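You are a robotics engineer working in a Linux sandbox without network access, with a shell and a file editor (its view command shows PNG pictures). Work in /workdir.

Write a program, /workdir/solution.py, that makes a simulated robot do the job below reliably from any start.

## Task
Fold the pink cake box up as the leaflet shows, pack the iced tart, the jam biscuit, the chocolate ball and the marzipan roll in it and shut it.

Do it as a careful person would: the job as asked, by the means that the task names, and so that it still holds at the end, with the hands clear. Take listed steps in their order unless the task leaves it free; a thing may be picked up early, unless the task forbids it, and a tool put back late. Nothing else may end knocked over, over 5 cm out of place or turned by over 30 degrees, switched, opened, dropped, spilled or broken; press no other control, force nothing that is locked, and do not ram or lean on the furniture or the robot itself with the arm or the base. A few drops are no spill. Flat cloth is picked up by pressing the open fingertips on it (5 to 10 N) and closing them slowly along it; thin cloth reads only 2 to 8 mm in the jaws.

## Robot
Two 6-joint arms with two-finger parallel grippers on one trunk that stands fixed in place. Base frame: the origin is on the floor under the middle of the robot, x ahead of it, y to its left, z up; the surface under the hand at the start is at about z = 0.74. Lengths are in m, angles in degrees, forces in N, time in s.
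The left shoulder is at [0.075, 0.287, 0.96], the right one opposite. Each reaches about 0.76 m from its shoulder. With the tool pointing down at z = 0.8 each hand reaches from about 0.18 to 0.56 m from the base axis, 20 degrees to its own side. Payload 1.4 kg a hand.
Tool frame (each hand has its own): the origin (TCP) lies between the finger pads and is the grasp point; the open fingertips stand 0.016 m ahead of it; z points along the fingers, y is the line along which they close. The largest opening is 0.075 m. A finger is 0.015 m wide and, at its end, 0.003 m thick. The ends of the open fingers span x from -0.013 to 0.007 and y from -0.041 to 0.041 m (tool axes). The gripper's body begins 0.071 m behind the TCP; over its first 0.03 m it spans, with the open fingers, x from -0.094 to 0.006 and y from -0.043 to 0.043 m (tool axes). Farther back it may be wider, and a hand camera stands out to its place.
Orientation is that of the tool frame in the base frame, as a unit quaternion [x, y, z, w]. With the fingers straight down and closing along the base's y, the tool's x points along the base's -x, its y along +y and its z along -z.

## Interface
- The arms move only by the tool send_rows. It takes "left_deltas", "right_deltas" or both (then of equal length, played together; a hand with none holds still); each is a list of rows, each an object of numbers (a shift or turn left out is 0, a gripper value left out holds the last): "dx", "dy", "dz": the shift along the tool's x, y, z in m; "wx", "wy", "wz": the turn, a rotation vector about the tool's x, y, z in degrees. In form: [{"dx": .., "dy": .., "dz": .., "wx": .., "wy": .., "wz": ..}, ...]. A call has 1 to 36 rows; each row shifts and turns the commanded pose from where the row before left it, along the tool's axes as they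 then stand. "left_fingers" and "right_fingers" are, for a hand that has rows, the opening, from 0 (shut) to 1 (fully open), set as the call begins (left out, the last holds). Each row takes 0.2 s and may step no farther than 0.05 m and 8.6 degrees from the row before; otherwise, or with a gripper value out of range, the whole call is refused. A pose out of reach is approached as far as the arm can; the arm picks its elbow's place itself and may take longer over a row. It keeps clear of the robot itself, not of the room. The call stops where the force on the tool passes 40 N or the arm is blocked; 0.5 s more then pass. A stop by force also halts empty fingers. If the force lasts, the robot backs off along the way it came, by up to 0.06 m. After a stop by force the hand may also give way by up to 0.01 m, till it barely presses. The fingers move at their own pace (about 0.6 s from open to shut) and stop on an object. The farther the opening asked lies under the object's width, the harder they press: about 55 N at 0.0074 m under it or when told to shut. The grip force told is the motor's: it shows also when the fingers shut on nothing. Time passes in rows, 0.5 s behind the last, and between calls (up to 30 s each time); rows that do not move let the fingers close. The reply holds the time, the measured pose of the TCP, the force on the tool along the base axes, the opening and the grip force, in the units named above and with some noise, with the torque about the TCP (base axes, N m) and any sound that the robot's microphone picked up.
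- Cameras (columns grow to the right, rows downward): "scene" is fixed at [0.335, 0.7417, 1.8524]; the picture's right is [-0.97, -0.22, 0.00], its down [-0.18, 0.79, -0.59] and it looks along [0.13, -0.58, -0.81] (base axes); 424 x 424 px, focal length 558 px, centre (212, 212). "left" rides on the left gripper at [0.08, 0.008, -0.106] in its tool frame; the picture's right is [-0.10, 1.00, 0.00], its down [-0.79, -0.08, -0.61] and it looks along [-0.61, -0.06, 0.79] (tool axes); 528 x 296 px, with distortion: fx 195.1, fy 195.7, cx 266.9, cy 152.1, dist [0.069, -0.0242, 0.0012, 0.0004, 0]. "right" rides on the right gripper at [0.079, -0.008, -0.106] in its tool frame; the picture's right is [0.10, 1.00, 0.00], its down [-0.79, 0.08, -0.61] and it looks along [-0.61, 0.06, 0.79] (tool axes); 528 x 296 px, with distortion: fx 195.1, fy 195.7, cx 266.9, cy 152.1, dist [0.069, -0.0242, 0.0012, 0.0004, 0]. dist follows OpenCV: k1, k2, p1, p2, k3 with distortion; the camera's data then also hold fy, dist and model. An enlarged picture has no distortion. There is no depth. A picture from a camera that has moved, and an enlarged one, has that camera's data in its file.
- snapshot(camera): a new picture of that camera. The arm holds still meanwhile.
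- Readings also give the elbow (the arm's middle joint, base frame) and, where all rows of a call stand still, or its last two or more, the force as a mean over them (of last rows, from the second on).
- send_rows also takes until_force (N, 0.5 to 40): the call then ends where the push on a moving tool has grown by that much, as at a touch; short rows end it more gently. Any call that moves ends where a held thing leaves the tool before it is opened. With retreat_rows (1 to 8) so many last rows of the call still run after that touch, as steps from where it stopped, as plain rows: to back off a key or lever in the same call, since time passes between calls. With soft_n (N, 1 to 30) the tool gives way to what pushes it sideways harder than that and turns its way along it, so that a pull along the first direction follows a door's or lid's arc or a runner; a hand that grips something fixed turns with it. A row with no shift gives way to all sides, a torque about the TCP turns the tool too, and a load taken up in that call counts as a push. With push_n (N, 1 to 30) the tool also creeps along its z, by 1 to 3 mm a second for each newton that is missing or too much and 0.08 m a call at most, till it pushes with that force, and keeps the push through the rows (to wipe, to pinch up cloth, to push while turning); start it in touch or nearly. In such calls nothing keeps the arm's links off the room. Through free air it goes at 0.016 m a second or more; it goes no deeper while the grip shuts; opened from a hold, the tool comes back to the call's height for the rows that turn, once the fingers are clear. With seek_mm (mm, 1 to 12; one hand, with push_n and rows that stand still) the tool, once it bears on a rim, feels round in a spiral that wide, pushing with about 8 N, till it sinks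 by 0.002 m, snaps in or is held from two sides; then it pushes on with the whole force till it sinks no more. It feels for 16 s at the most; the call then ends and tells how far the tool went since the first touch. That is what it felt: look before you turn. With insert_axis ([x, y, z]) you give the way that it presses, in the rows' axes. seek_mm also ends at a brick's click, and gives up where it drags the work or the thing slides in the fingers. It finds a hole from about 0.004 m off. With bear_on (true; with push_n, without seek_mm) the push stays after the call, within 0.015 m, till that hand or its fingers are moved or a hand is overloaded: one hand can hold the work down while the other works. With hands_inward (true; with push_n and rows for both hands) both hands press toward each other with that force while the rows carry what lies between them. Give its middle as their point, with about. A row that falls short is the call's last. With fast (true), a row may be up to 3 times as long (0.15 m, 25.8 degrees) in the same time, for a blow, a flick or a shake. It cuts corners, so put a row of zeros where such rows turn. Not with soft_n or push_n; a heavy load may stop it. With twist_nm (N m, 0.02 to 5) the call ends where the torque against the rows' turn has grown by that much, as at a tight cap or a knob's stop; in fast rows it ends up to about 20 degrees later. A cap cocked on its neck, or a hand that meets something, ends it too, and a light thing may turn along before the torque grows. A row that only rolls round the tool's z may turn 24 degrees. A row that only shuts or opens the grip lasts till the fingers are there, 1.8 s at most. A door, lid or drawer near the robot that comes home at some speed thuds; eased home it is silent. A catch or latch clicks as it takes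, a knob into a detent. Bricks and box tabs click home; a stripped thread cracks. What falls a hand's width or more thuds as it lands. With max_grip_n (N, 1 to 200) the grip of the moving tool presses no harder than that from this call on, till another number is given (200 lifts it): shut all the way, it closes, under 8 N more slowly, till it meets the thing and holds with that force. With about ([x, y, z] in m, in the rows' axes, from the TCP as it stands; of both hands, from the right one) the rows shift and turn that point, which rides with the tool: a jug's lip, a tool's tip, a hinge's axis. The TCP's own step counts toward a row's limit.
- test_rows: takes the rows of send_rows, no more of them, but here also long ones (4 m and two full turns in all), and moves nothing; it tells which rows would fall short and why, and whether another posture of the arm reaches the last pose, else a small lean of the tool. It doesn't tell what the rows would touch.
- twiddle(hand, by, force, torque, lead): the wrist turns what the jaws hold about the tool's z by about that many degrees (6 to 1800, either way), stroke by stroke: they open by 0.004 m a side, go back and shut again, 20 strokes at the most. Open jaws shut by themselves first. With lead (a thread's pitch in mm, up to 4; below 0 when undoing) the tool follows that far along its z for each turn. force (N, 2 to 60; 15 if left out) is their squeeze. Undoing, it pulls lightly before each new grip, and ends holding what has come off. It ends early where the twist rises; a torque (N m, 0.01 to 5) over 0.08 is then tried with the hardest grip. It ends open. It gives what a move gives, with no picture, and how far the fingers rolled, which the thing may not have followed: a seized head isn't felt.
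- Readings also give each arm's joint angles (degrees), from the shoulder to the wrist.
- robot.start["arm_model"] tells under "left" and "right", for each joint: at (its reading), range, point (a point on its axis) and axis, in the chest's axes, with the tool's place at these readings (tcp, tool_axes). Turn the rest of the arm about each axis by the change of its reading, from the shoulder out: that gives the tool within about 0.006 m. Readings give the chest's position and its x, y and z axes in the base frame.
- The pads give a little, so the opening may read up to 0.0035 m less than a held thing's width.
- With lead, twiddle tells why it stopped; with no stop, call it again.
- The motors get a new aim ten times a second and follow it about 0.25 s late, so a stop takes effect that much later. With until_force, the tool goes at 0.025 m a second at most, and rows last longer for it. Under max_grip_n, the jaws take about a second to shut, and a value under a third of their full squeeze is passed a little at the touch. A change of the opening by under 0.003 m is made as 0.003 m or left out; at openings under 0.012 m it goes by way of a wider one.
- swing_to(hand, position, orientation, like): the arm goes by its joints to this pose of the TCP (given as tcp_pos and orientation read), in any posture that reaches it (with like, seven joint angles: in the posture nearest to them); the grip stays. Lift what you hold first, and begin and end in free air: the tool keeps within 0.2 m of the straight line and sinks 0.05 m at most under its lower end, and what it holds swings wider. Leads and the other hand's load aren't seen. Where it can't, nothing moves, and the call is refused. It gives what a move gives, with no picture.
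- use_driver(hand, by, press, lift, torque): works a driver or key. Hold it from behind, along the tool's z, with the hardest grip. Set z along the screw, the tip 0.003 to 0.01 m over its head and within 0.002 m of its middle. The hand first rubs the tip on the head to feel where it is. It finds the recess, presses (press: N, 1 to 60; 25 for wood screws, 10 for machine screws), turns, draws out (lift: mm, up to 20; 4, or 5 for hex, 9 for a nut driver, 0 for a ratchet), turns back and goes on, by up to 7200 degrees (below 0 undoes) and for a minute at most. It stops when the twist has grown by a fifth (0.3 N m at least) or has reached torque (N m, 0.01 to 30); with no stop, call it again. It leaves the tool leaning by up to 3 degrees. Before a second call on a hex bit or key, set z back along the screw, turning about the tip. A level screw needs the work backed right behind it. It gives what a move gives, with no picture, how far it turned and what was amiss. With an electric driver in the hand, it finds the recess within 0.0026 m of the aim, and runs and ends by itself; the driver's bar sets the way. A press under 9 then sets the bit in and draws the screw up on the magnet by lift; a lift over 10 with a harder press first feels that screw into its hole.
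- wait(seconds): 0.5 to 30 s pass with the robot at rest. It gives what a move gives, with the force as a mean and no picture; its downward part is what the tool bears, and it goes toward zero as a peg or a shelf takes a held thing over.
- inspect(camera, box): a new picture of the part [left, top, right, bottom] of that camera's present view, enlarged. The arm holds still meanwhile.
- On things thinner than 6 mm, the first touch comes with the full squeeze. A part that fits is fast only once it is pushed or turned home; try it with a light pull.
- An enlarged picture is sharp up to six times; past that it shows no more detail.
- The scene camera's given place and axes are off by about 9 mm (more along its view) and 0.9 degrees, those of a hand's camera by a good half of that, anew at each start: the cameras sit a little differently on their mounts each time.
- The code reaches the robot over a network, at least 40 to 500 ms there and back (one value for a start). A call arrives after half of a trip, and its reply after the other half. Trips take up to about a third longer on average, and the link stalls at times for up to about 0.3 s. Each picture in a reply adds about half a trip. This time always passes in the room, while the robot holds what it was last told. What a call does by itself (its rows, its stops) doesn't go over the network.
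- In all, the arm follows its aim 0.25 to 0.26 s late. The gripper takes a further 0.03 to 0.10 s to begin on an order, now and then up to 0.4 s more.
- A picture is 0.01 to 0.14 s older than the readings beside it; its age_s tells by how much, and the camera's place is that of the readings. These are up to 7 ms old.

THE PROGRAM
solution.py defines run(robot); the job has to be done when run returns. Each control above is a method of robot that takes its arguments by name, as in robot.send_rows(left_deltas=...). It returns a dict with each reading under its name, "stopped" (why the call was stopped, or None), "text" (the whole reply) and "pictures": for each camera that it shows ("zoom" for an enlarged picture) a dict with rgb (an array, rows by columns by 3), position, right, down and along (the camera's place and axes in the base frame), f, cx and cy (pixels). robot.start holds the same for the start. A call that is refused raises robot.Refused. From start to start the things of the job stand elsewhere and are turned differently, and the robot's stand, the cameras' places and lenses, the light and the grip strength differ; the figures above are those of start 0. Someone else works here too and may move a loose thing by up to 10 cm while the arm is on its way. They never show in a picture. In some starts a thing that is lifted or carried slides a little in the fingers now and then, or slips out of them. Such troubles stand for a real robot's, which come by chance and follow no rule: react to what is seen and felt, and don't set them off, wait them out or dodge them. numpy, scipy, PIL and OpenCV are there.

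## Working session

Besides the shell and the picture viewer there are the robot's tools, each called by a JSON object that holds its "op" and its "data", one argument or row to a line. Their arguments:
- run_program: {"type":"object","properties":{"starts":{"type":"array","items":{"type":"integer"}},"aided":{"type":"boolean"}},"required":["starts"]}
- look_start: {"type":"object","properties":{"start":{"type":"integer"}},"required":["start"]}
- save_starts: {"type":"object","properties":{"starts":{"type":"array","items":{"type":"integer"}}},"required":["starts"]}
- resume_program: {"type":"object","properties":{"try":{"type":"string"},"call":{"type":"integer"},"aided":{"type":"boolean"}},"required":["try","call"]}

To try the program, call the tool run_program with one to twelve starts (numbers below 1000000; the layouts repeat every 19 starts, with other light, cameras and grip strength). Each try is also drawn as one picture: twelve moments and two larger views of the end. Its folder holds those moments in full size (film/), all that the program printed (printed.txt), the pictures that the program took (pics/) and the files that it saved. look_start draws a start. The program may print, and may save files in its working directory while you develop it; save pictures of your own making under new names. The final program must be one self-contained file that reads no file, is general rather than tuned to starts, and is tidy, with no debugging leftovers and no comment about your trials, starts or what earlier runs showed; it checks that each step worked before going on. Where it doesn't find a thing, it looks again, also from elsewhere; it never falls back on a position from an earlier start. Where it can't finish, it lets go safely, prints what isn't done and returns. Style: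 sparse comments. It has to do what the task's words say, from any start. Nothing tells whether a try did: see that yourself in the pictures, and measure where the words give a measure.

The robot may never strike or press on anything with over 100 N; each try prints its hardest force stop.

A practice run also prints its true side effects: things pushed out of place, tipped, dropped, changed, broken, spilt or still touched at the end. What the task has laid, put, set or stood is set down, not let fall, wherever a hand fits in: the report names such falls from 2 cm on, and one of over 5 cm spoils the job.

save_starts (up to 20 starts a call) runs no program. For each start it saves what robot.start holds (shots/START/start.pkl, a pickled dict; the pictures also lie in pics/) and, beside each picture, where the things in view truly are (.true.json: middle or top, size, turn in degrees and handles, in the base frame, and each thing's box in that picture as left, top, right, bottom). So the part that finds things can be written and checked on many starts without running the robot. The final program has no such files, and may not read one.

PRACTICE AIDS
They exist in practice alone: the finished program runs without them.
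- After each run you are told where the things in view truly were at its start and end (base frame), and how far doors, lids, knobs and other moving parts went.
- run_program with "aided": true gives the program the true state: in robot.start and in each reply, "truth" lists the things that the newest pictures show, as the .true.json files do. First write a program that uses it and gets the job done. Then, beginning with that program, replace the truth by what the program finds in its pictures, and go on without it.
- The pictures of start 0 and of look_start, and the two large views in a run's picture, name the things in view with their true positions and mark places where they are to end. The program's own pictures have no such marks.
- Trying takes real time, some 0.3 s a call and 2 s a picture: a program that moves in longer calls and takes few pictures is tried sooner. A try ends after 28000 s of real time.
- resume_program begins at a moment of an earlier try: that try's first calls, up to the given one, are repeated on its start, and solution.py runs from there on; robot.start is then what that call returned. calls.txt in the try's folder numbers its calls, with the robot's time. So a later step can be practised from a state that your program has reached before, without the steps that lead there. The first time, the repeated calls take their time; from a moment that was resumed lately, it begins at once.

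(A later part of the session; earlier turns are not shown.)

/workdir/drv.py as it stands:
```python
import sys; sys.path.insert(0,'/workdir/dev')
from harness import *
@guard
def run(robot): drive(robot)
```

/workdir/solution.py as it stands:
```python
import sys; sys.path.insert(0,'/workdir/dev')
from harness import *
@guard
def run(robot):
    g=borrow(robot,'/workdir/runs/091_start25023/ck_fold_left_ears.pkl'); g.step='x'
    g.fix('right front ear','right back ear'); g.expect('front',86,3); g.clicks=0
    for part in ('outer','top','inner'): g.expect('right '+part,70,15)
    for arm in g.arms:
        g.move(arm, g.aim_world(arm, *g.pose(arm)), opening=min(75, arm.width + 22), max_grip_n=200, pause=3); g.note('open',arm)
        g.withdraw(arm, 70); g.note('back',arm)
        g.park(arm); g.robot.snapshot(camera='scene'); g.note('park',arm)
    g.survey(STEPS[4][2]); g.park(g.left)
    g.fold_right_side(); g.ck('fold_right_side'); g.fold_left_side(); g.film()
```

```bash
cd /workdir && sed -E 's/(lid|lw|rw|l[fb]e)=[-0-9]*\([-0-9]*\) //g' runs/094_start25023/log.txt | tr -s ' ' | cut -c1-190 | head -60
```

```text
6 458s open l [24.7 98. 29. ] f [-0.9 -0.1 0.6] w23 | back=86(86) ro=90(70) rt=87(70) ri=94(70) | [368 231 2] tilt1 [372 233 0]
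8 459s back l [-6.5 97.8 91.4] f [-2.1 0.1 1.5] w23 | back=86(86) ro=90(70) rt=87(70) ri=93(70) | [368 230 2] tilt1 [372 233 0]
11 462s park l [-80.4 228.6 203.8] f [-0.8 0.3 2. ] w23 | front=84(86) back=86(86) ro=90(70) rt=88(70) ri=92(70) | [368 230 2] tilt1 [372 233 0]
13 463s open r [ 2. -88.7 -1.6] f [-0.5 -0.3 2.4] w28 | front=84(86) back=86(86) ro=89(70) rt=87(70) ri=92(70) | [368 230 2] [372 233 0]
15 465s back r [ -40.6 -115.9 3.9] f [ 1.5 1.3 15.2] w28 | front=84(86) back=84(86) ro=90(70) rt=83(70) ri=96(70) | [337 207 -4] [372 233 0]
 # 16 ['right hand out of reach, approached as far as the arm can: row 4 (row 4: joint 4 at its end (1 is at the shoulder); short by 0.009 m and 0.0 degrees)']
19 470s park r [ -68.3 -531.1 204.7] f [-0.2 -0.1 1.6] w28 | front=84(86) back=84(86) | [333 196 -4] [372 233 0]
23 472s found l [ 22.8 -6.1 210.7] f [ 0. -0. -0.] w75 | front=84(83) back=84(83) rt=83(32) ri=96(64) | [333 196 -4] [332 198 -1]
 look#26 l ok=True shift 2 n76 sp0.000 bare0.00 su4 0.0s rt=83(38) ri=96(64)
 look#33 l ok=True shift 8 n98 sp0.014 bare0.00 su6 0.0s rt=83(40) ri=96(66)
 look#35 l ok=True shift 5 n217 sp0.000 bare0.01 su9 0.0s rt=83(44)
43 509s stood r [-71.1 -48.9 37.9] f [ 2.7 0.3 -0.7] w0 | back=84(85) ro=90(93) rt=82(44) ri=97(67) | [376 227 1] [374 231 3]
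 look#47 l ok=True shift 2 n169 sp0.003 bare0.02 su5 0.0s rt=82(48) ri=97(70)
51 520s ear gripped l [32.3 88.2 28.4] f [ 0.4 0. -0.7] w1 | front=91(86) back=84(85) ro=90(92) rt=82(48) ri=97(70) | [377 224 1] [374 231 3]
54 527s ear down l [29.4 88.8 30.8] f [ 2.3 0. -3.6] w1 | front=91(86) back=84(87) ro=90(92) rt=82(48) ri=97(70) | [380 222 4] tilt1 [374 231 3]
 look#56 r ok=True shift 12 n153 sp0.020 bare0.01 su3 0.8s rt=82(48) ri=97(70)
58 534s behind r [ -12.4 -186.6 51.2] f [-0.4 -1.2 2.4] w55 | back=84(87) ro=90(70) rt=82(70) ri=97(70) | [380 222 5] [377 229 6]
61 537s 115 r [-11.8 -98.8 65.4] f [-0. -0.6 1.2] w55 | back=84(87) ro=90(70) rt=82(70) ri=97(70) | [380 222 4] [377 229 6]
64 540s 180 r [-10.4 -74.5 39.6] f [ 0.1 -0.3 0.8] w48 | back=84(87) ro=90(70) rt=82(70) ri=97(70) | [380 222 4] [377 229 6]
68 545s stroked r [-24.7 -93.6 3.1] f [-0.5 -0.5 3. ] w26 | back=84(87) ro=90(70) rt=82(70) ri=97(70) | [380 222 4] [377 229 6]
71 548s squeezed r [-16.2 -92.3 13.5] f [-0. -0.4 -0.2] w6 | ro=90(70) rt=82(70) ri=98(70) | [384 218 7] [377 229 6]
74 554s slid r [-17.5 -92.7 -1.4] f [ -0.1 -0.9 -10.9] w6 | back=84(87) ro=90(70) rt=85(70) ri=95(70) | [384 218 7] [377 229 6]
78 558s squeezed r [-14.5 -93.7 17.9] f [-0. -0.7 0.3] w6 | ro=90(70) rt=84(70) ri=97(70) | [386 217 7] tilt1 [377 229 6]
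81 564s slid r [-16.4 -93.9 13.6] f [ 0.3 -0.1 -14.7] w6 | ro=90(70) rt=86(70) ri=95(70) | [386 217 7] [377 229 6]
85 569s squeezed r [-15.5 -93.2 20.4] f [-0.8 -1.3 1.2] w6 | ro=90(70) rt=84(70) ri=96(70) | [385 217 7] [377 229 6]
 # 87 ['heard: click, click']
88 574s slid r [-16.6 -93.9 -1.2] f [ -0.4 -1. -10.5] w6 | back=84(87) ro=90(70) rt=89(70) ri=91(70) | [385 217 7] [377 229 6]
== ck fold_right_side call 90 t 576.6
 look#94 l ok=True shift 1 n100 sp0.000 bare0.03 su4 0.0s lw=23(35)
96 584s down l [ -2.2 203. -2.1] f [ 0.1 -0.4 -3.8] w75 | front=90(84) back=85(84) | [386 217 6] [382 226 8]
96 584s touch -2.1 | front=90(84) back=85(84) | [386 217 6] [382 226 8]
98 588s against l [ -2.8 192.8 -1.1] f [-0.1 -7.6 -2.7] w75 | front=90(84) back=85(84) | [387 216 6] [381 226 8]
101 594s lifted l [ -0. 141.5 50.4] f [-0.3 -0.1 1.2] w75 | front=90(84) back=85(84) | [388 216 5] [381 226 8]
 look#104 l ok=True shift 3 n247 sp0.001 bare0.03 su30 0.9s front=90(82) lw=22(36)
104 598s rest l [ -4.6 215.5 67.9] f [-0. 0. 0.] w75 | front=90(82) back=85(83) lt=-0(-4) li=-1(4) | [388 216 5] [381 226 8]
 look#106 l ok=True shift 1 n224 sp0.005 bare0.04 su17 0.1s lw=22(36)
 look#108 l ok=True shift 1 n94 sp0.000 bare0.03 su2 0.0s lw=22(36)
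110 605s down l [ -1.9 207.4 -1.7] f [ 0.3 -0.5 -4. ] w75 | front=90(84) back=85(83) lt=-0(-4) li=-0(4) | [388 216 5] [381 226 8]
110 605s touch -1.8 | front=90(84) back=85(83) lt=-0(-4) li=-0(4) | [388 216 5] [381 226 8]
112 609s against l [ -1.3 192.6 -0.6] f [-0.2 -7.4 -3.3] w75 | front=90(84) back=85(83) lt=-0(-4) li=-0(4) | [389 215 5] [381 226 8]
115 616s lifted l [ 2.7 147.6 52.8] f [-0.3 -1.7 -0.3] w75 | front=90(84) back=85(83) lo=12(1) lt=56(-4) li=13(4) | [389 214 4] [381 226 8]
 look#118 l ok=True shift 2 n243 sp0.000 bare0.03 su14 0.2s front=90(82) lw=29(36)
118 620s rest l [ -2.1 217.9 67.9] f [ 0. 0. -0.] w75 | front=90(82) back=86(83) lt=28(26) li=1(3) | [389 214 4] [380 226 8]
120 622s before l [ 1.2 186.6 5.4] f [-0.3 0.6 -0.1] w56 | front=90(82) lt=28(26) li=1(3) | [389 214 4] [380 226 8]
122 625s under l [ 2.5 146.8 37.1] f [-0.9 0.4 1.1] w56 | front=90(82) lo=18(1) lt=39(26) li=5(3) | [389 214 4] [380 226 8]
124 629s up l [ 0.8 78.6 71.4] f [-0.3 -0.7 -0.6] w56 | front=90(82) lo=84(1) lt=41(26) li=5(3) | [389 214 4] [380 226 8]
 look#127 l ok=True shift 1 n222 sp0.000 bare0.00 su11 0.1s front=90(82)
127 638s rest l [ 2.1 201.2 83.1] f [ 0. -0. 0.] w56 | front=90(82) back=86(85) lo=46(49) lt=29(24) li=2(7) | [389 214 4] [379 227 8]
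129 639s behind l [ -8.4 184. 57.9] f [-0.2 0.2 0.4] w56 | front=90(82) back=86(85) lo=46(70) lt=29(70) li=2(70) | [389 214 4] [379 227 8]
132 643s 115 l [-5.7 99.6 69.2] f [-0.2 -0.3 0.4] w56 | front=90(82) lo=81(70) lt=34(70) li=3(70) | [389 214 4] [379 227 8]
135 646s 180 l [-5.3 73.9 44.4] f [-0.1 -0.6 -0.2] w48 | front=90(82) back=86(85) lo=90(70) lt=78(70) li=11(70) | [389 214 4] [379 227 8]
139 650s stroked l [-5.6 79.4 19.2] f [-0.2 -0.7 -1.3] w26 | front=90(82) back=86(85) lo=90(70) lt=102(70) li=48(70) | [389 214 4] [379 227 8]
142 653s squeezed l [-5.7 86.3 19.9] f [ 0.1 0.4 -1.9] w13 | front=90(82) back=86(85) lo=90(70) lt=86(70) li=81(70) | [389 214 4] [379 227 8]
144 654s hard l [-5.7 89.1 19.9] f [ 0.2 -0.2 -2.2] w6 | front=88(82) back=86(85) lo=90(70) lt=76(70) li=104(70) | [389 214 4] [379 227 8]
 # 146 ['heard: click, click']
147 658s slid l [-6.3 89.6 4. ] f [ -0. -0. -11.4] w6 | front=88(82) back=87(85) lo=90(70) lt=91(70) li=90(70) | [389 214 4] [379 227 8]
 look#154 l ok=True shift 3 n112 sp0.039 bare0.00 su7 0.9s
```

```bash
cd /workdir && cp drv.py solution.py && python3 -c "print([19*(1500+37*i)+l for i,l in enumerate([12,5,18,16,9,6,7,13,14,0,1,2])])"
```

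```text
[28512, 29208, 29924, 30625, 31321, 32021, 32725, 33434, 34138, 34827, 35531, 36235]
```

{"op": "run_program", "data": {
  "starts": [28512,29208,29924,30625,31321,32021,32725,33434,34138,34827,35531,36235],
  "aided": true
}}

```text
start 28512: the program ran to its end; ended at 989 s after 650 calls; force stops 0; side effects: none; picture: runs/095_start28512/film.png
truly, at the start (base frame, m): pink cake box middle [0.324, 0.172, 0.741], turned -120.0 degrees; iced tart middle [0.492, -0.21, 0.757], turned 155.0 degrees; pink cake box inside top [0.328, 0.17, 0.742], turned -120.0 degrees; jam biscuit middle [0.405, -0.17, 0.757], turned 155.0 degrees; chocolate ball middle [0.542, -0.101, 0.76], turned 155.0 degrees; marzipan roll middle [0.455, -0.061, 0.758], turned 161.0 degrees; pink cake box back wall middle [0.398, 0.129, 0.741], turned to 0.0 degrees (shut 90.0, open 0.0); pink cake box left outer wall middle [0.383, 0.273, 0.741], turned to -0.0 degrees (shut 90.0, open 0.0); pink cake box left back ear middle [0.453, 0.229, 0.741], turned to -0.0 degrees (shut 90.0, open 0.0); pink cake box front wall middle [0.251, 0.214, 0.741], turned to 0.0 degrees (shut 90.0, open 0.0); pink cake box left wall top middle [0.397, 0.298, 0.741], turned to 0.0 degrees (shut 90.0, open 0.0); pink cake box right outer wall middle [0.266, 0.07, 0.741], turned to 0.0 degrees (shut 90.0, open 0.0); pink cake box lid middle [0.47, 0.088, 0.741], turned to -0.1 degrees (shut 90.0, open 0.0); pink cake box right back ear middle [0.339, 0.031, 0.741], turned to 0.0 degrees (shut 90.0, open 0.0); pink cake box left front ear middle [0.309, 0.312, 0.741], turned to -0.0 degrees (shut 90.0, open 0.0); pink cake box left inner wall middle [0.411, 0.322, 0.741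], turned to 0.0 degrees (shut 90.0, open 0.0)
truly, at the end (base frame, m): pink cake box left wall top middle [0.389, 0.201, 0.793], turned to 89.6 degrees (shut 90.0, open 0.0); pink cake box left outer wall middle [0.389, 0.203, 0.767], turned to 89.5 degrees (shut 90.0, open 0.0); cake sheet middle [0.476, -0.133, 0.744], turned 154.0 degrees; pink cake box left inner wall middle [0.39, 0.199, 0.768], turned to 89.6 degrees (shut 90.0, open 0.0); pink cake box lid middle [0.421, 0.118, 0.791], turned to 90.7 degrees (shut 90.0, open 0.0); pink cake box right wall top middle [0.453, 0.036, 0.793], turned to 87.8 degrees (shut 90.0, open 0.0); pink cake box tuck flap middle [0.371, 0.099, 0.766], turned to 95.4 degrees (shut 90.0, open 0.0); pink cake box front wall middle [0.366, 0.097, 0.767], turned to 89.1 degrees (shut 90.0, open 0.0); pink cake box right outer wall middle [0.454, 0.034, 0.767], turned to 89.5 degrees (shut 90.0, open 0.0); pink cake box right lid wing middle [0.449, 0.041, 0.771], turned to 90.4 degrees (shut 90.0, open 0.0); pink cake box right inner wall middle [0.452, 0.038, 0.768], turned to 91.4 degrees (shut 90.0, open 0.0)
truly, parts that move: pink cake box back wall turns from 90 (shut) to 0 (open) degrees: 0 at the start, -0.2 to 143.4 on the way, 91.5 at the end; pink cake box left outer wall turns from 90 (shut) to 0 (open) degrees: -0 at the start, -0.2 to 90 on the way, 89.5 at the end; pink cake box left back ear turns from 90 (shut) to 0 (open) degrees: -0 at the start, -11.8 to 148.4 on the way, 89.5 at the end; pink cake box front wall turns from 90 (shut) to 0 (open) degrees: 0 at the start, 0 to 144.9 on the way, 89.1 at the end; pink cake box left wall top turns from 90 (shut) to 0 (open) degrees: 0 at the start, -0.1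 to 100.2 on the way, 89.6 at the end; pink cake box right outer wall turns from 90 (shut) to 0 (open) degrees: 0 at the start, 0 to 90.5 on the way, 89.5 at the end; pink cake box lid turns from 90 (shut) to 0 (open) degrees: -0.1 at the start, -77.6 to 90.7 on the way, 90.7 at the end; pink cake box right back ear turns from 90 (shut) to 0 (open) degrees: 0 at the start, -11.8 to 146.9 on the way, 89.5 at the end

start 29208: the program ran to its end; ended at 1001 s after 596 calls; force stops 0; side effects: none; picture: runs/095_start29208/film.png
truly, at the start (base frame, m): pink cake box middle [0.488, 0.182, 0.741], turned -62.0 degrees; iced tart middle [0.53, -0.366, 0.756], turned 103.0 degrees; pink cake box inside top [0.492, 0.184, 0.742], turned -62.0 degrees; jam biscuit middle [0.509, -0.273, 0.756], turned 103.0 degrees; chocolate ball middle [0.647, -0.34, 0.759], turned 103.0 degrees; marzipan roll middle [0.626, -0.246, 0.756], turned 109.0 degrees; pink cake box front wall middle [0.414, 0.142, 0.741], turned to 0.0 degrees (shut 90.0, open 0.0); pink cake box right front ear middle [0.47, 0.042, 0.741], turned to -0.0 degrees (shut 90.0, open 0.0); pink cake box left front ear middle [0.361, 0.243, 0.741], turned to -0.0 degrees (shut 90.0, open 0.0); pink cake box right outer wall middle [0.544, 0.079, 0.741], turned to -0.0 degrees (shut 90.0, open 0.0); pink cake box left outer wall middle [0.433, 0.285, 0.741], turned to -0.0 degrees (shut 90.0, open 0.0); pink cake box right wall top middle [0.557, 0.054, 0.741], turned to 0.0 degrees (shut 90.0, open 0.0); pink cake box left wall top middle [0.419, 0.31, 0.741], turned to 0.0 degrees (shut 90.0, open 0.0); pink cake box right inner wall middle [0.571, 0.029, 0.741], turned to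 0.0 degrees (shut 90.0, open 0.0); pink cake box left inner wall middle [0.406, 0.334, 0.741], turned to 0.0 degrees (shut 90.0, open 0.0); pink cake box back wall middle [0.563, 0.222, 0.741], turned to -0.0 degrees (shut 90.0, open 0.0)
truly, at the end (base frame, m): pink cake box left wall top middle [0.368, 0.225, 0.793], turned to 88.5 degrees (shut 90.0, open 0.0); pink cake box left outer wall middle [0.367, 0.227, 0.767], turned to 89.5 degrees (shut 90.0, open 0.0); cake sheet middle [0.579, -0.306, 0.744], turned 103.0 degrees; pink cake box lid middle [0.413, 0.148, 0.791], turned to 90.6 degrees (shut 90.0, open 0.0); pink cake box tuck flap middle [0.365, 0.12, 0.766], turned to 92.1 degrees (shut 90.0, open 0.0); pink cake box front wall middle [0.362, 0.119, 0.767], turned to 89.1 degrees (shut 90.0, open 0.0); pink cake box right wall top middle [0.457, 0.071, 0.793], turned to 87.5 degrees (shut 90.0, open 0.0)
truly, parts that move: pink cake box front wall turns from 90 (shut) to 0 (open) degrees: 0 at the start, 0 to 146.1 on the way, 89.1 at the end; pink cake box right front ear turns from 90 (shut) to 0 (open) degrees: -0 at the start, -11 to 151.2 on the way, 89.5 at the end; pink cake box left front ear turns from 90 (shut) to 0 (open) degrees: -0 at the start, -11 to 148.6 on the way, 89.5 at the end; pink cake box right outer wall turns from 90 (shut) to 0 (open) degrees: -0 at the start, -0 to 90.5 on the way, 89.5 at the end; pink cake box left outer wall turns from 90 (shut) to 0 (open) degrees: -0 at the start, -0.1 to 90.5 on the way, 89.5 at the end; pink cake box right wall top turns from 90 (shut) to 0 (open) degrees: 0 at the start, -0.4 to 100.5 on the way, 87.5 at the end; pink cake box left wall top turns from 90 (shut) to 0 (open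) degrees: 0 at the start, 0 to 100.6 on the way, 88.5 at the end; pink cake box right inner wall turns from 90 (shut) to 0 (open) degrees: 0 at the start, -0.3 to 104.8 on the way, 91.7 at the end

start 29924: the program ran to its end; ended at 1027 s after 606 calls; force stops 0; side effects: none; picture: runs/095_start29924/film.png
truly, at the start (base frame, m): pink cake box middle [0.466, 0.186, 0.741], turned -95.0 degrees; iced tart middle [0.513, -0.246, 0.756], turned 120.0 degrees; pink cake box inside top [0.47, 0.185, 0.742], turned -95.0 degrees; jam biscuit middle [0.465, -0.163, 0.756], turned 120.0 degrees; chocolate ball middle [0.617, -0.187, 0.759], turned 120.0 degrees; marzipan roll middle [0.569, -0.104, 0.756], turned 126.0 degrees; pink cake box right front ear middle [0.373, 0.08, 0.741], turned to -0.0 degrees (shut 90.0, open 0.0); pink cake box front wall middle [0.382, 0.193, 0.741], turned to 0.0 degrees (shut 90.0, open 0.0); pink cake box right outer wall middle [0.456, 0.069, 0.741], turned to -0.0 degrees (shut 90.0, open 0.0); pink cake box right wall top middle [0.453, 0.041, 0.741], turned to 0.0 degrees (shut 90.0, open 0.0); pink cake box right inner wall middle [0.45, 0.013, 0.741], turned to 0.0 degrees (shut 90.0, open 0.0); pink cake box left front ear middle [0.394, 0.307, 0.741], turned to -0.0 degrees (shut 90.0, open 0.0); pink cake box right back ear middle [0.538, 0.065, 0.741], turned to 0.0 degrees (shut 90.0, open 0.0); pink cake box back wall middle [0.55, 0.178, 0.741], turned to -0.0 degrees (shut 90.0, open 0.0); pink cake box left outer wall middle [0.476, 0.302, 0.741], turned to -0.0 degrees (shut 90.0, open 0.0); pink cake box left wall top middle [0.479, 0.33, 0.741], turned to 0.0 degrees (shut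 90.0, open 0.0)
truly, at the end (base frame, m): pink cake box left wall top middle [0.385, 0.21, 0.793], turned to 88.8 degrees (shut 90.0, open 0.0); pink cake box left outer wall middle [0.384, 0.212, 0.767], turned to 89.5 degrees (shut 90.0, open 0.0); pink cake box left inner wall middle [0.386, 0.208, 0.768], turned to 90.4 degrees (shut 90.0, open 0.0); cake sheet middle [0.541, -0.175, 0.744], turned 120.0 degrees; pink cake box lid middle [0.421, 0.129, 0.791], turned to 90.7 degrees (shut 90.0, open 0.0); pink cake box tuck flap middle [0.372, 0.107, 0.766], turned to 95.2 degrees (shut 90.0, open 0.0); pink cake box front wall middle [0.368, 0.105, 0.767], turned to 89.1 degrees (shut 90.0, open 0.0); pink cake box right wall top middle [0.458, 0.048, 0.793], turned to 87.7 degrees (shut 90.0, open 0.0); pink cake box right outer wall middle [0.459, 0.046, 0.767], turned to 89.5 degrees (shut 90.0, open 0.0); pink cake box right lid wing middle [0.454, 0.053, 0.771], turned to 88.9 degrees (shut 90.0, open 0.0); pink cake box right inner wall middle [0.457, 0.051, 0.768], turned to 91.5 degrees (shut 90.0, open 0.0)
truly, parts that move: pink cake box right front ear turns from 90 (shut) to 0 (open) degrees: -0 at the start, -7.9 to 147.2 on the way, 89.5 at the end; pink cake box front wall turns from 90 (shut) to 0 (open) degrees: 0 at the start, 0 to 144.6 on the way, 89.1 at the end; pink cake box right outer wall turns from 90 (shut) to 0 (open) degrees: -0 at the start, -0 to 90.5 on the way, 89.5 at the end; pink cake box right wall top turns from 90 (shut) to 0 (open) degrees: 0 at the start, -0.4 to 103 on the way, 87.7 at the end; pink cake box right inner wall turns from 90 (shut) to 0 (open) degrees: 0 at the start, -0.3 to 107.8 on the way,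 91.5 at the end; pink cake box left front ear turns from 90 (shut) to 0 (open) degrees: -0 at the start, -7.9 to 148.3 on the way, 89.5 at the end; pink cake box right back ear turns from 90 (shut) to 0 (open) degrees: 0 at the start, -2.1 to 151.7 on the way, 89.5 at the end; pink cake box back wall turns from 90 (shut) to 0 (open) degrees: -0 at the start, -0.1 to 138.3 on the way, 91.5 at the end

start 30625: the program ran to its end; ended at 1328 s after 657 calls; force stops 0; side effects: cakebox roll broken; picture: runs/095_start30625/film.png
truly, at the start (base frame, m): pink cake box middle [0.458, 0.169, 0.741], turned -88.0 degrees; iced tart middle [0.51, -0.221, 0.756], turned 95.0 degrees; pink cake box inside top [0.462, 0.169, 0.742], turned -88.0 degrees; jam biscuit middle [0.501, -0.125, 0.756], turned 95.0 degrees; chocolate ball middle [0.629, -0.209, 0.759], turned 95.0 degrees; marzipan roll middle [0.62, -0.114, 0.756], turned 101.0 degrees; pink cake box right front ear middle [0.378, 0.053, 0.741], turned to -0.0 degrees (shut 90.0, open 0.0); pink cake box front wall middle [0.374, 0.167, 0.741], turned to 0.0 degrees (shut 90.0, open 0.0); pink cake box right outer wall middle [0.461, 0.052, 0.741], turned to -0.0 degrees (shut 90.0, open 0.0); pink cake box right wall top middle [0.462, 0.024, 0.741], turned to 0.0 degrees (shut 90.0, open 0.0); pink cake box right inner wall middle [0.463, -0.004, 0.741], turned to 0.0 degrees (shut 90.0, open 0.0); pink cake box left front ear middle [0.372, 0.281, 0.741], turned to -0.0 degrees (shut 90.0, open 0.0); pink cake box left outer wall middle [0.455, 0.286, 0.741], turned to -0.0 degrees (shut 90.0, open 0.0); pink cake box right back ear middle [0.544, 0.057, 0.741], turned to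 0.0 degrees (shut 90.0, open 0.0); pink cake box back wall middle [0.543, 0.171, 0.741], turned to -0.0 degrees (shut 90.0, open 0.0); pink cake box left wall top middle [0.454, 0.314, 0.741], turned to 0.0 degrees (shut 90.0, open 0.0)
truly, at the end (base frame, m): pink cake box left wall top middle [0.385, 0.196, 0.793], turned to 89.9 degrees (shut 90.0, open 0.0); pink cake box left outer wall middle [0.384, 0.198, 0.767], turned to 89.5 degrees (shut 90.0, open 0.0); cake sheet middle [0.566, -0.167, 0.744], turned 95.0 degrees; pink cake box lid middle [0.421, 0.115, 0.791], turned to 90.7 degrees (shut 90.0, open 0.0); pink cake box right wall top middle [0.458, 0.034, 0.793], turned to 87.8 degrees (shut 90.0, open 0.0); pink cake box tuck flap middle [0.372, 0.092, 0.766], turned to 94.2 degrees (shut 90.0, open 0.0); pink cake box front wall middle [0.368, 0.09, 0.767], turned to 89.1 degrees (shut 90.0, open 0.0); pink cake box right outer wall middle [0.459, 0.032, 0.767], turned to 89.5 degrees (shut 90.0, open 0.0); pink cake box right lid wing middle [0.454, 0.038, 0.771], turned to 88.8 degrees (shut 90.0, open 0.0); pink cake box right inner wall middle [0.457, 0.036, 0.768], turned to 91.4 degrees (shut 90.0, open 0.0)
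truly, parts that move: pink cake box right front ear turns from 90 (shut) to 0 (open) degrees: -0 at the start, -8 to 151.6 on the way, 89.5 at the end; pink cake box front wall turns from 90 (shut) to 0 (open) degrees: 0 at the start, 0 to 144.6 on the way, 89.1 at the end; pink cake box right outer wall turns from 90 (shut) to 0 (open) degrees: -0 at the start, -0.1 to 90.5 on the way, 89.5 at the end; pink cake box right wall top turns from 90 (shut) to 0 (open) degrees: 0 at the start, -0.5 to 101.2 on the way, 87.8 at the end; pink cake box right inner wall turns from 90 (shut) to 0 (open) degrees: 0 at the start, -0.3 to 108.1 on the way, 91.4 at the end; pink cake box left front ear turns from 90 (shut) to 0 (open) degrees: -0 at the start, -8 to 151.7 on the way, 89.5 at the end; pink cake box left outer wall turns from 90 (shut) to 0 (open) degrees: -0 at the start, -0 to 90.5 on the way, 89.5 at the end; pink cake box right back ear turns from 90 (shut) to 0 (open) degrees: 0 at the start, -2.5 to 151.8 on the way, 89.5 at the end

start 31321: the program ran to its end; ended at 920 s after 591 calls; force stops 0; side effects: none; picture: runs/095_start31321/film.png
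truly, at the start (base frame, m): pink cake box middle [0.344, 0.248, 0.741], turned -80.0 degrees; iced tart middle [0.216, -0.127, 0.756], turned 2.0 degrees; pink cake box inside top [0.348, 0.248, 0.742], turned -80.0 degrees; jam biscuit middle [0.312, -0.123, 0.756], turned 2.0 degrees; chocolate ball middle [0.221, -0.247, 0.759], turned 2.0 degrees; marzipan roll middle [0.317, -0.243, 0.756], turned 8.0 degrees; cake sheet middle [0.266, -0.185, 0.744], turned 2.0 degrees; pink cake box right front ear middle [0.281, 0.121, 0.741], turned to -0.0 degrees (shut 90.0, open 0.0); pink cake box right wall top middle [0.368, 0.104, 0.741], turned to 0.0 degrees (shut 90.0, open 0.0); pink cake box right inner wall middle [0.373, 0.077, 0.741], turned to 0.0 degrees (shut 90.0, open 0.0); pink cake box right outer wall middle [0.363, 0.132, 0.741], turned to -0.0 degrees (shut 90.0, open 0.0); pink cake box front wall middle [0.261, 0.234, 0.741], turned to 0.0 degrees (shut 90.0, open 0.0); pink cake box right back ear middle [0.445, 0.149, 0.741], turned to 0.0 degrees (shut 90.0, open 0.0); pink cake box back wall middle [0.427, 0.262, 0.741], turned to -0.0 degrees (shut 90.0, open 0.0); pink cake box left front ear middle [0.243, 0.346, 0.741], turned to -0.0 degrees (shut 90.0, open 0.0); pink cake box right lid wing middle [0.529, 0.176, 0.741], turned to 0.0 degrees (shut 90.0, open 0.0)
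truly, at the end (base frame, m): cake sheet middle [0.266, -0.185, 0.744], turned 2.0 degrees; pink cake box left wall top middle [0.38, 0.215, 0.793], turned to 88.0 degrees (shut 90.0, open 0.0); pink cake box left outer wall middle [0.379, 0.217, 0.767], turned to 89.5 degrees (shut 90.0, open 0.0); pink cake box left inner wall middle [0.381, 0.212, 0.768], turned to 91.2 degrees (shut 90.0, open 0.0); pink cake box lid middle [0.419, 0.135, 0.791], turned to 90.6 degrees (shut 90.0, open 0.0); pink cake box back wall middle [0.471, 0.161, 0.767], turned to 91.5 degrees (shut 90.0, open 0.0); pink cake box tuck flap middle [0.369, 0.111, 0.766], turned to 93.0 degrees (shut 90.0, open 0.0); pink cake box front wall middle [0.366, 0.109, 0.767], turned to 89.1 degrees (shut 90.0, open 0.0); pink cake box right wall top middle [0.458, 0.056, 0.793], turned to 88.9 degrees (shut 90.0, open 0.0); pink cake box right outer wall middle [0.459, 0.054, 0.767], turned to 89.5 degrees (shut 90.0, open 0.0); pink cake box right lid wing middle [0.454, 0.06, 0.772], turned to 89.2 degrees (shut 90.0, open 0.0); pink cake box right inner wall middle [0.457, 0.058, 0.768], turned to 90.3 degrees (shut 90.0, open 0.0)
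truly, parts that move: pink cake box right front ear turns from 90 (shut) to 0 (open) degrees: -0 at the start, -9.3 to 144.4 on the way, 89.5 at the end; pink cake box right wall top turns from 90 (shut) to 0 (open) degrees: 0 at the start, -0.1 to 101.2 on the way, 88.9 at the end; pink cake box right inner wall turns from 90 (shut) to 0 (open) degrees: 0 at the start, 0 to 109 on the way, 90.3 at the end; pink cake box right outer wall turns from 90 (shut) to 0 (open) degrees: -0 at the start, -0 to 90.4 on the way, 89.5 at the end; pink cake box front wall turns from 90 (shut) to 0 (open) degrees: 0 at the start, 0 to 145.3 on the way, 89.1 at the end; pink cake box right back ear turns from 90 (shut) to 0 (open) degrees: 0 at the start, -5.8 to 147.6 on the way, 89.5 at the end; pink cake box back wall turns from 90 (shut) to 0 (open) degrees: -0 at the start, -0.1 to 140.4 on the way, 91.5 at the end; pink cake box left front ear turns from 90 (shut) to 0 (open) degrees: -0 at the start, -9.3 to 149.1 on the way, 89.5 at the end

start 32021: the program ran to its end; ended at 879 s after 575 calls; force stops 0; side effects: none; picture: runs/095_start32021/film.png
truly, at the start (base frame, m): pink cake box middle [0.306, 0.212, 0.741], turned -71.0 degrees; iced tart middle [0.419, -0.12, 0.756], turned -98.0 degrees; pink cake box inside top [0.309, 0.214, 0.742], turned -71.0 degrees; jam biscuit middle [0.405, -0.215, 0.756], turned -98.0 degrees; chocolate ball middle [0.3, -0.103, 0.759], turned -98.0 degrees; marzipan roll middle [0.286, -0.198, 0.756], turned -92.0 degrees; cake sheet middle [0.352, -0.159, 0.744], turned -98.0 degrees; pink cake box right outer wall middle [0.344, 0.102, 0.741], turned to -0.0 degrees (shut 90.0, open 0.0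); pink cake box right front ear middle [0.265, 0.077, 0.741], turned to -0.0 degrees (shut 90.0, open 0.0); pink cake box front wall middle [0.226, 0.185, 0.741], turned to 0.0 degrees (shut 90.0, open 0.0); pink cake box right wall top middle [0.353, 0.075, 0.741], turned to 0.0 degrees (shut 90.0, open 0.0); pink cake box right inner wall middle [0.362, 0.049, 0.741], turned to 0.0 degrees (shut 90.0, open 0.0); pink cake box right back ear middle [0.421, 0.132, 0.741], turned to 0.0 degrees (shut 90.0, open 0.0); pink cake box back wall middle [0.386, 0.24, 0.741], turned to -0.0 degrees (shut 90.0, open 0.0); pink cake box left outer wall middle [0.267, 0.323, 0.741], turned to -0.0 degrees (shut 90.0, open 0.0); pink cake box left front ear middle [0.19, 0.293, 0.741], turned to -0.0 degrees (shut 90.0, open 0.0)
truly, at the end (base frame, m): cake sheet middle [0.353, -0.159, 0.744], turned -98.0 degrees; pink cake box left wall top middle [0.393, 0.215, 0.793], turned to 90.0 degrees (shut 90.0, open 0.0); pink cake box left outer wall middle [0.392, 0.217, 0.767], turned to 89.5 degrees (shut 90.0, open 0.0); pink cake box left inner wall middle [0.394, 0.212, 0.767], turned to 89.2 degrees (shut 90.0, open 0.0); pink cake box lid middle [0.431, 0.134, 0.791], turned to 90.7 degrees (shut 90.0, open 0.0); pink cake box tuck flap middle [0.381, 0.111, 0.766], turned to 93.5 degrees (shut 90.0, open 0.0); pink cake box front wall middle [0.378, 0.109, 0.767], turned to 89.1 degrees (shut 90.0, open 0.0); pink cake box right wall top middle [0.469, 0.054, 0.793], turned to 89.8 degrees (shut 90.0, open 0.0); pink cake box right outer wall middle [0.47, 0.052, 0.767], turned to 89.5 degrees (shut 90.0, open 0.0); pink cake box right lid wing middle [0.465, 0.059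, 0.771], turned to 88.9 degrees (shut 90.0, open 0.0); pink cake box right inner wall middle [0.468, 0.057, 0.767], turned to 89.4 degrees (shut 90.0, open 0.0)
truly, parts that move: pink cake box right outer wall turns from 90 (shut) to 0 (open) degrees: -0 at the start, -0 to 90.5 on the way, 89.5 at the end; pink cake box right front ear turns from 90 (shut) to 0 (open) degrees: -0 at the start, -9.4 to 153.5 on the way, 89.5 at the end; pink cake box front wall turns from 90 (shut) to 0 (open) degrees: 0 at the start, 0 to 145.3 on the way, 89.1 at the end; pink cake box right wall top turns from 90 (shut) to 0 (open) degrees: 0 at the start, -0.4 to 103.3 on the way, 89.8 at the end; pink cake box right inner wall turns from 90 (shut) to 0 (open) degrees: 0 at the start, -0.3 to 108.1 on the way, 89.4 at the end; pink cake box right back ear turns from 90 (shut) to 0 (open) degrees: 0 at the start, -10.8 to 146.9 on the way, 89.5 at the end; pink cake box back wall turns from 90 (shut) to 0 (open) degrees: -0 at the start, -0.2 to 142.9 on the way, 91.5 at the end; pink cake box left outer wall turns from 90 (shut) to 0 (open) degrees: -0 at the start, -0 to 90.5 on the way, 89.5 at the end

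start 32725: the program ran to its end; ended at 986 s after 619 calls; force stops 0; side effects: none; picture: runs/095_start32725/film.png
truly, at the start (base frame, m): pink cake box middle [0.316, 0.155, 0.741], turned -111.0 degrees; iced tart middle [0.373, -0.206, 0.756], turned -88.0 degrees; pink cake box inside top [0.32, 0.153, 0.742], turned -111.0 degrees; jam biscuit middle [0.376, -0.302, 0.756], turned -88.0 degrees; chocolate ball middle [0.253, -0.209, 0.759], turned -88.0 degrees; marzipan roll middle [0.256, -0.305, 0.756], turned -82.0 degrees; pink cake box right outer wall middle [0.273, 0.046, 0.741], turned to -0.0 degrees (shut 90.0, open 0.0); pink cake box right wall top middle [0.263, 0.019, 0.741], turned to 0.0 degrees (shut 90.0, open 0.0); pink cake box right inner wall middle [0.253, -0.007, 0.741], turned to 0.0 degrees (shut 90.0, open 0.0); pink cake box right back ear middle [0.351, 0.018, 0.741], turned to 0.0 degrees (shut 90.0, open 0.0); pink cake box right front ear middle [0.197, 0.079, 0.741], turned to -0.0 degrees (shut 90.0, open 0.0); cake sheet middle [0.314, -0.255, 0.744], turned -88.0 degrees; pink cake box back wall middle [0.395, 0.124, 0.741], turned to -0.0 degrees (shut 90.0, open 0.0); pink cake box front wall middle [0.238, 0.185, 0.741], turned to 0.0 degrees (shut 90.0, open 0.0); pink cake box right lid wing middle [0.437, -0.003, 0.741], turned to 0.0 degrees (shut 90.0, open 0.0); pink cake box lid middle [0.472, 0.093, 0.741], turned to -0.0 degrees (shut 90.0, open 0.0)
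truly, at the end (base frame, m): cake sheet middle [0.315, -0.255, 0.744], turned -88.0 degrees; pink cake box left wall top middle [0.377, 0.205, 0.793], turned to 88.8 degrees (shut 90.0, open 0.0); pink cake box left outer wall middle [0.376, 0.207, 0.767], turned to 89.5 degrees (shut 90.0, open 0.0); pink cake box lid middle [0.414, 0.124, 0.791], turned to 90.8 degrees (shut 90.0, open 0.0); pink cake box tuck flap middle [0.365, 0.102, 0.766], turned to 97.2 degrees (shut 90.0, open 0.0); pink cake box right wall top middle [0.451, 0.044, 0.793], turned to 91.1 degrees (shut 90.0, open 0.0); pink cake box front wall middle [0.36, 0.1, 0.767], turned to 89.2 degrees (shut 90.0, open 0.0); pink cake box right outer wall middle [0.452, 0.042, 0.767], turned to 89.5 degrees (shut 90.0, open 0.0); pink cake box right lid wing middle [0.447, 0.049, 0.771], turned to 91.0 degrees (shut 90.0, open 0.0); pink cake box right inner wall middle [0.45, 0.046, 0.767], turned to 88.1 degrees (shut 90.0, open 0.0)
truly, parts that move: pink cake box right outer wall turns from 90 (shut) to 0 (open) degrees: -0 at the start, -0 to 90.5 on the way, 89.5 at the end; pink cake box right wall top turns from 90 (shut) to 0 (open) degrees: 0 at the start, 0 to 101.6 on the way, 91.1 at the end; pink cake box right inner wall turns from 90 (shut) to 0 (open) degrees: 0 at the start, 0 to 103.3 on the way, 88.1 at the end; pink cake box right back ear turns from 90 (shut) to 0 (open) degrees: 0 at the start, -4.8 to 151.6 on the way, 89.5 at the end; pink cake box right front ear turns from 90 (shut) to 0 (open) degrees: -0 at the start, -8.9 to 148.9 on the way, 89.5 at the end; pink cake box back wall turns from 90 (shut) to 0 (open) degrees: -0 at the start, -0.2 to 139.9 on the way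, 91.5 at the end; pink cake box front wall turns from 90 (shut) to 0 (open) degrees: 0 at the start, 0 to 145.1 on the way, 89.2 at the end; pink cake box right lid wing turns from 90 (shut) to 0 (open) degrees: 0 at the start, 0 to 154.4 on the way, 91 at the end

start 33434: the program ran to its end; ended at 915 s after 604 calls; force stops 0; side effects: none; picture: runs/095_start33434/film.png
truly, at the start (base frame, m): pink cake box middle [0.364, 0.221, 0.741], turned -141.0 degrees; iced tart middle [0.468, -0.179, 0.756], turned -45.0 degrees; pink cake box inside top [0.366, 0.217, 0.742], turned -141.0 degrees; jam biscuit middle [0.536, -0.247, 0.756], turned -45.0 degrees; chocolate ball middle [0.384, -0.265, 0.759], turned -45.0 degrees; marzipan roll middle [0.452, -0.332, 0.756], turned -39.0 degrees; pink cake box right back ear middle [0.328, 0.084, 0.741], turned to 0.0 degrees (shut 90.0, open 0.0); pink cake box right outer wall middle [0.273, 0.146, 0.741], turned to -0.0 degrees (shut 90.0, open 0.0); pink cake box right wall top middle [0.251, 0.128, 0.741], turned to 0.0 degrees (shut 90.0, open 0.0); pink cake box right inner wall middle [0.23, 0.111, 0.741], turned to 0.0 degrees (shut 90.0, open 0.0); pink cake box right lid wing middle [0.393, 0.024, 0.741], turned to 0.0 degrees (shut 90.0, open 0.0); pink cake box back wall middle [0.417, 0.155, 0.741], turned to -0.0 degrees (shut 90.0, open 0.0); pink cake box lid middle [0.47, 0.091, 0.741], turned to 0.0 degrees (shut 90.0, open 0.0); pink cake box right front ear middle [0.223, 0.212, 0.741], turned to -0.0 degrees (shut 90.0, open 0.0); pink cake box front wall middle [0.31, 0.286, 0.741], turned to 0.0 degrees (shut 90.0, open 0.0); pink cake box tuck flap middle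 [0.521, 0.029, 0.741], turned to 0.0 degrees (shut 90.0, open 0.0)
truly, at the end (base frame, m): cake sheet middle [0.46, -0.256, 0.744], turned -45.0 degrees; pink cake box left wall top middle [0.384, 0.203, 0.793], turned to 90.0 degrees (shut 90.0, open 0.0); pink cake box left outer wall middle [0.383, 0.205, 0.767], turned to 89.5 degrees (shut 90.0, open 0.0); pink cake box lid middle [0.417, 0.121, 0.791], turned to 90.8 degrees (shut 90.0, open 0.0); pink cake box right wall top middle [0.451, 0.039, 0.793], turned to 89.9 degrees (shut 90.0, open 0.0); pink cake box tuck flap middle [0.367, 0.1, 0.766], turned to 96.0 degrees (shut 90.0, open 0.0); pink cake box front wall middle [0.363, 0.099, 0.767], turned to 89.1 degrees (shut 90.0, open 0.0); pink cake box right outer wall middle [0.452, 0.036, 0.767], turned to 89.5 degrees (shut 90.0, open 0.0); pink cake box right lid wing middle [0.447, 0.045, 0.771], turned to 92.7 degrees (shut 90.0, open 0.0); pink cake box right inner wall middle [0.45, 0.041, 0.767], turned to 89.3 degrees (shut 90.0, open 0.0)
truly, parts that move: pink cake box right back ear turns from 90 (shut) to 0 (open) degrees: 0 at the start, -10.5 to 149.7 on the way, 89.5 at the end; pink cake box right outer wall turns from 90 (shut) to 0 (open) degrees: -0 at the start, -0 to 90.5 on the way, 89.5 at the end; pink cake box right wall top turns from 90 (shut) to 0 (open) degrees: 0 at the start, 0 to 100.1 on the way, 89.9 at the end; pink cake box right inner wall turns from 90 (shut) to 0 (open) degrees: 0 at the start, 0 to 107.7 on the way, 89.3 at the end; pink cake box right lid wing turns from 90 (shut) to 0 (open) degrees: 0 at the start, 0 to 157.6 on the way, 92.7 at the end; pink cake box back wall turns from 90 (shut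) to 0 (open) degrees: -0 at the start, -0.2 to 142.8 on the way, 91.5 at the end; pink cake box lid turns from 90 (shut) to 0 (open) degrees: 0 at the start, -77.9 to 90.8 on the way, 90.8 at the end; pink cake box right front ear turns from 90 (shut) to 0 (open) degrees: -0 at the start, -8.6 to 154.2 on the way, 89.5 at the end

start 34138: the program ran to its end; ended at 1078 s after 557 calls; force stops 0; side effects: none; picture: runs/095_start34138/film.png
truly, at the start (base frame, m): pink cake box middle [0.372, 0.25, 0.741], turned -90.0 degrees; iced tart middle [0.373, -0.064, 0.756], turned 8.0 degrees; pink cake box inside top [0.376, 0.25, 0.742], turned -90.0 degrees; jam biscuit middle [0.468, -0.05, 0.756], turned 8.0 degrees; chocolate ball middle [0.391, -0.183, 0.759], turned 8.0 degrees; marzipan roll middle [0.486, -0.169, 0.756], turned 14.0 degrees; pink cake box right front ear middle [0.289, 0.136, 0.741], turned to -0.0 degrees (shut 90.0, open 0.0); pink cake box right outer wall middle [0.372, 0.133, 0.741], turned to -0.0 degrees (shut 90.0, open 0.0); pink cake box right wall top middle [0.372, 0.105, 0.741], turned to 0.0 degrees (shut 90.0, open 0.0); pink cake box right inner wall middle [0.372, 0.077, 0.741], turned to 0.0 degrees (shut 90.0, open 0.0); pink cake box front wall middle [0.288, 0.25, 0.741], turned to 0.0 degrees (shut 90.0, open 0.0); pink cake box right back ear middle [0.455, 0.136, 0.741], turned to 0.0 degrees (shut 90.0, open 0.0); pink cake box back wall middle [0.456, 0.25, 0.741], turned to -0.0 degrees (shut 90.0, open 0.0); pink cake box left front ear middle [0.288, 0.364, 0.741], turned to -0.0 degrees (shut 90.0, open 0.0); pink cake box right lid wing middle [0.542, 0.149, 0.741], turned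 to 0.0 degrees (shut 90.0, open 0.0); pink cake box left outer wall middle [0.371, 0.367, 0.741], turned to -0.0 degrees (shut 90.0, open 0.0)
truly, at the end (base frame, m): pink cake box left wall top middle [0.379, 0.206, 0.793], turned to 89.3 degrees (shut 90.0, open 0.0); cake sheet middle [0.429, -0.116, 0.744], turned 8.0 degrees; pink cake box left outer wall middle [0.378, 0.208, 0.767], turned to 89.5 degrees (shut 90.0, open 0.0); pink cake box left lid wing middle [0.38, 0.199, 0.771], turned to 88.8 degrees (shut 90.0, open 0.0); pink cake box lid middle [0.419, 0.126, 0.791], turned to 90.7 degrees (shut 90.0, open 0.0); pink cake box back wall middle [0.471, 0.152, 0.767], turned to 91.5 degrees (shut 90.0, open 0.0); pink cake box tuck flap middle [0.37, 0.102, 0.766], turned to 95.6 degrees (shut 90.0, open 0.0); pink cake box front wall middle [0.366, 0.1, 0.767], turned to 89.1 degrees (shut 90.0, open 0.0); pink cake box right wall top middle [0.459, 0.047, 0.793], turned to 88.8 degrees (shut 90.0, open 0.0); pink cake box right outer wall middle [0.46, 0.045, 0.767], turned to 89.5 degrees (shut 90.0, open 0.0); pink cake box right lid wing middle [0.454, 0.051, 0.771], turned to 89.2 degrees (shut 90.0, open 0.0); pink cake box right inner wall middle [0.458, 0.049, 0.768], turned to 90.4 degrees (shut 90.0, open 0.0)
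truly, parts that move: pink cake box right front ear turns from 90 (shut) to 0 (open) degrees: -0 at the start, -7.8 to 154.2 on the way, 89.5 at the end; pink cake box right outer wall turns from 90 (shut) to 0 (open) degrees: -0 at the start, -0 to 90.5 on the way, 89.5 at the end; pink cake box right wall top turns from 90 (shut) to 0 (open) degrees: 0 at the start, 0 to 100.6 on the way, 88.8 at the end; pink cake box right inner wall turns from 90 (shut) to 0 (open) degrees: 0 at the start, 0 to 105.8 on the way, 90.4 at the end; pink cake box front wall turns from 90 (shut) to 0 (open) degrees: 0 at the start, 0 to 144.5 on the way, 89.1 at the end; pink cake box right back ear turns from 90 (shut) to 0 (open) degrees: 0 at the start, -13 to 147.9 on the way, 89.5 at the end; pink cake box back wall turns from 90 (shut) to 0 (open) degrees: -0 at the start, -0.3 to 144 on the way, 91.5 at the end; pink cake box left front ear turns from 90 (shut) to 0 (open) degrees: -0 at the start, -7.8 to 148.8 on the way, 89.5 at the end

start 34827: the program ran to its end; ended at 975 s after 576 calls; force stops 0; side effects: none; picture: runs/095_start34827/film.png
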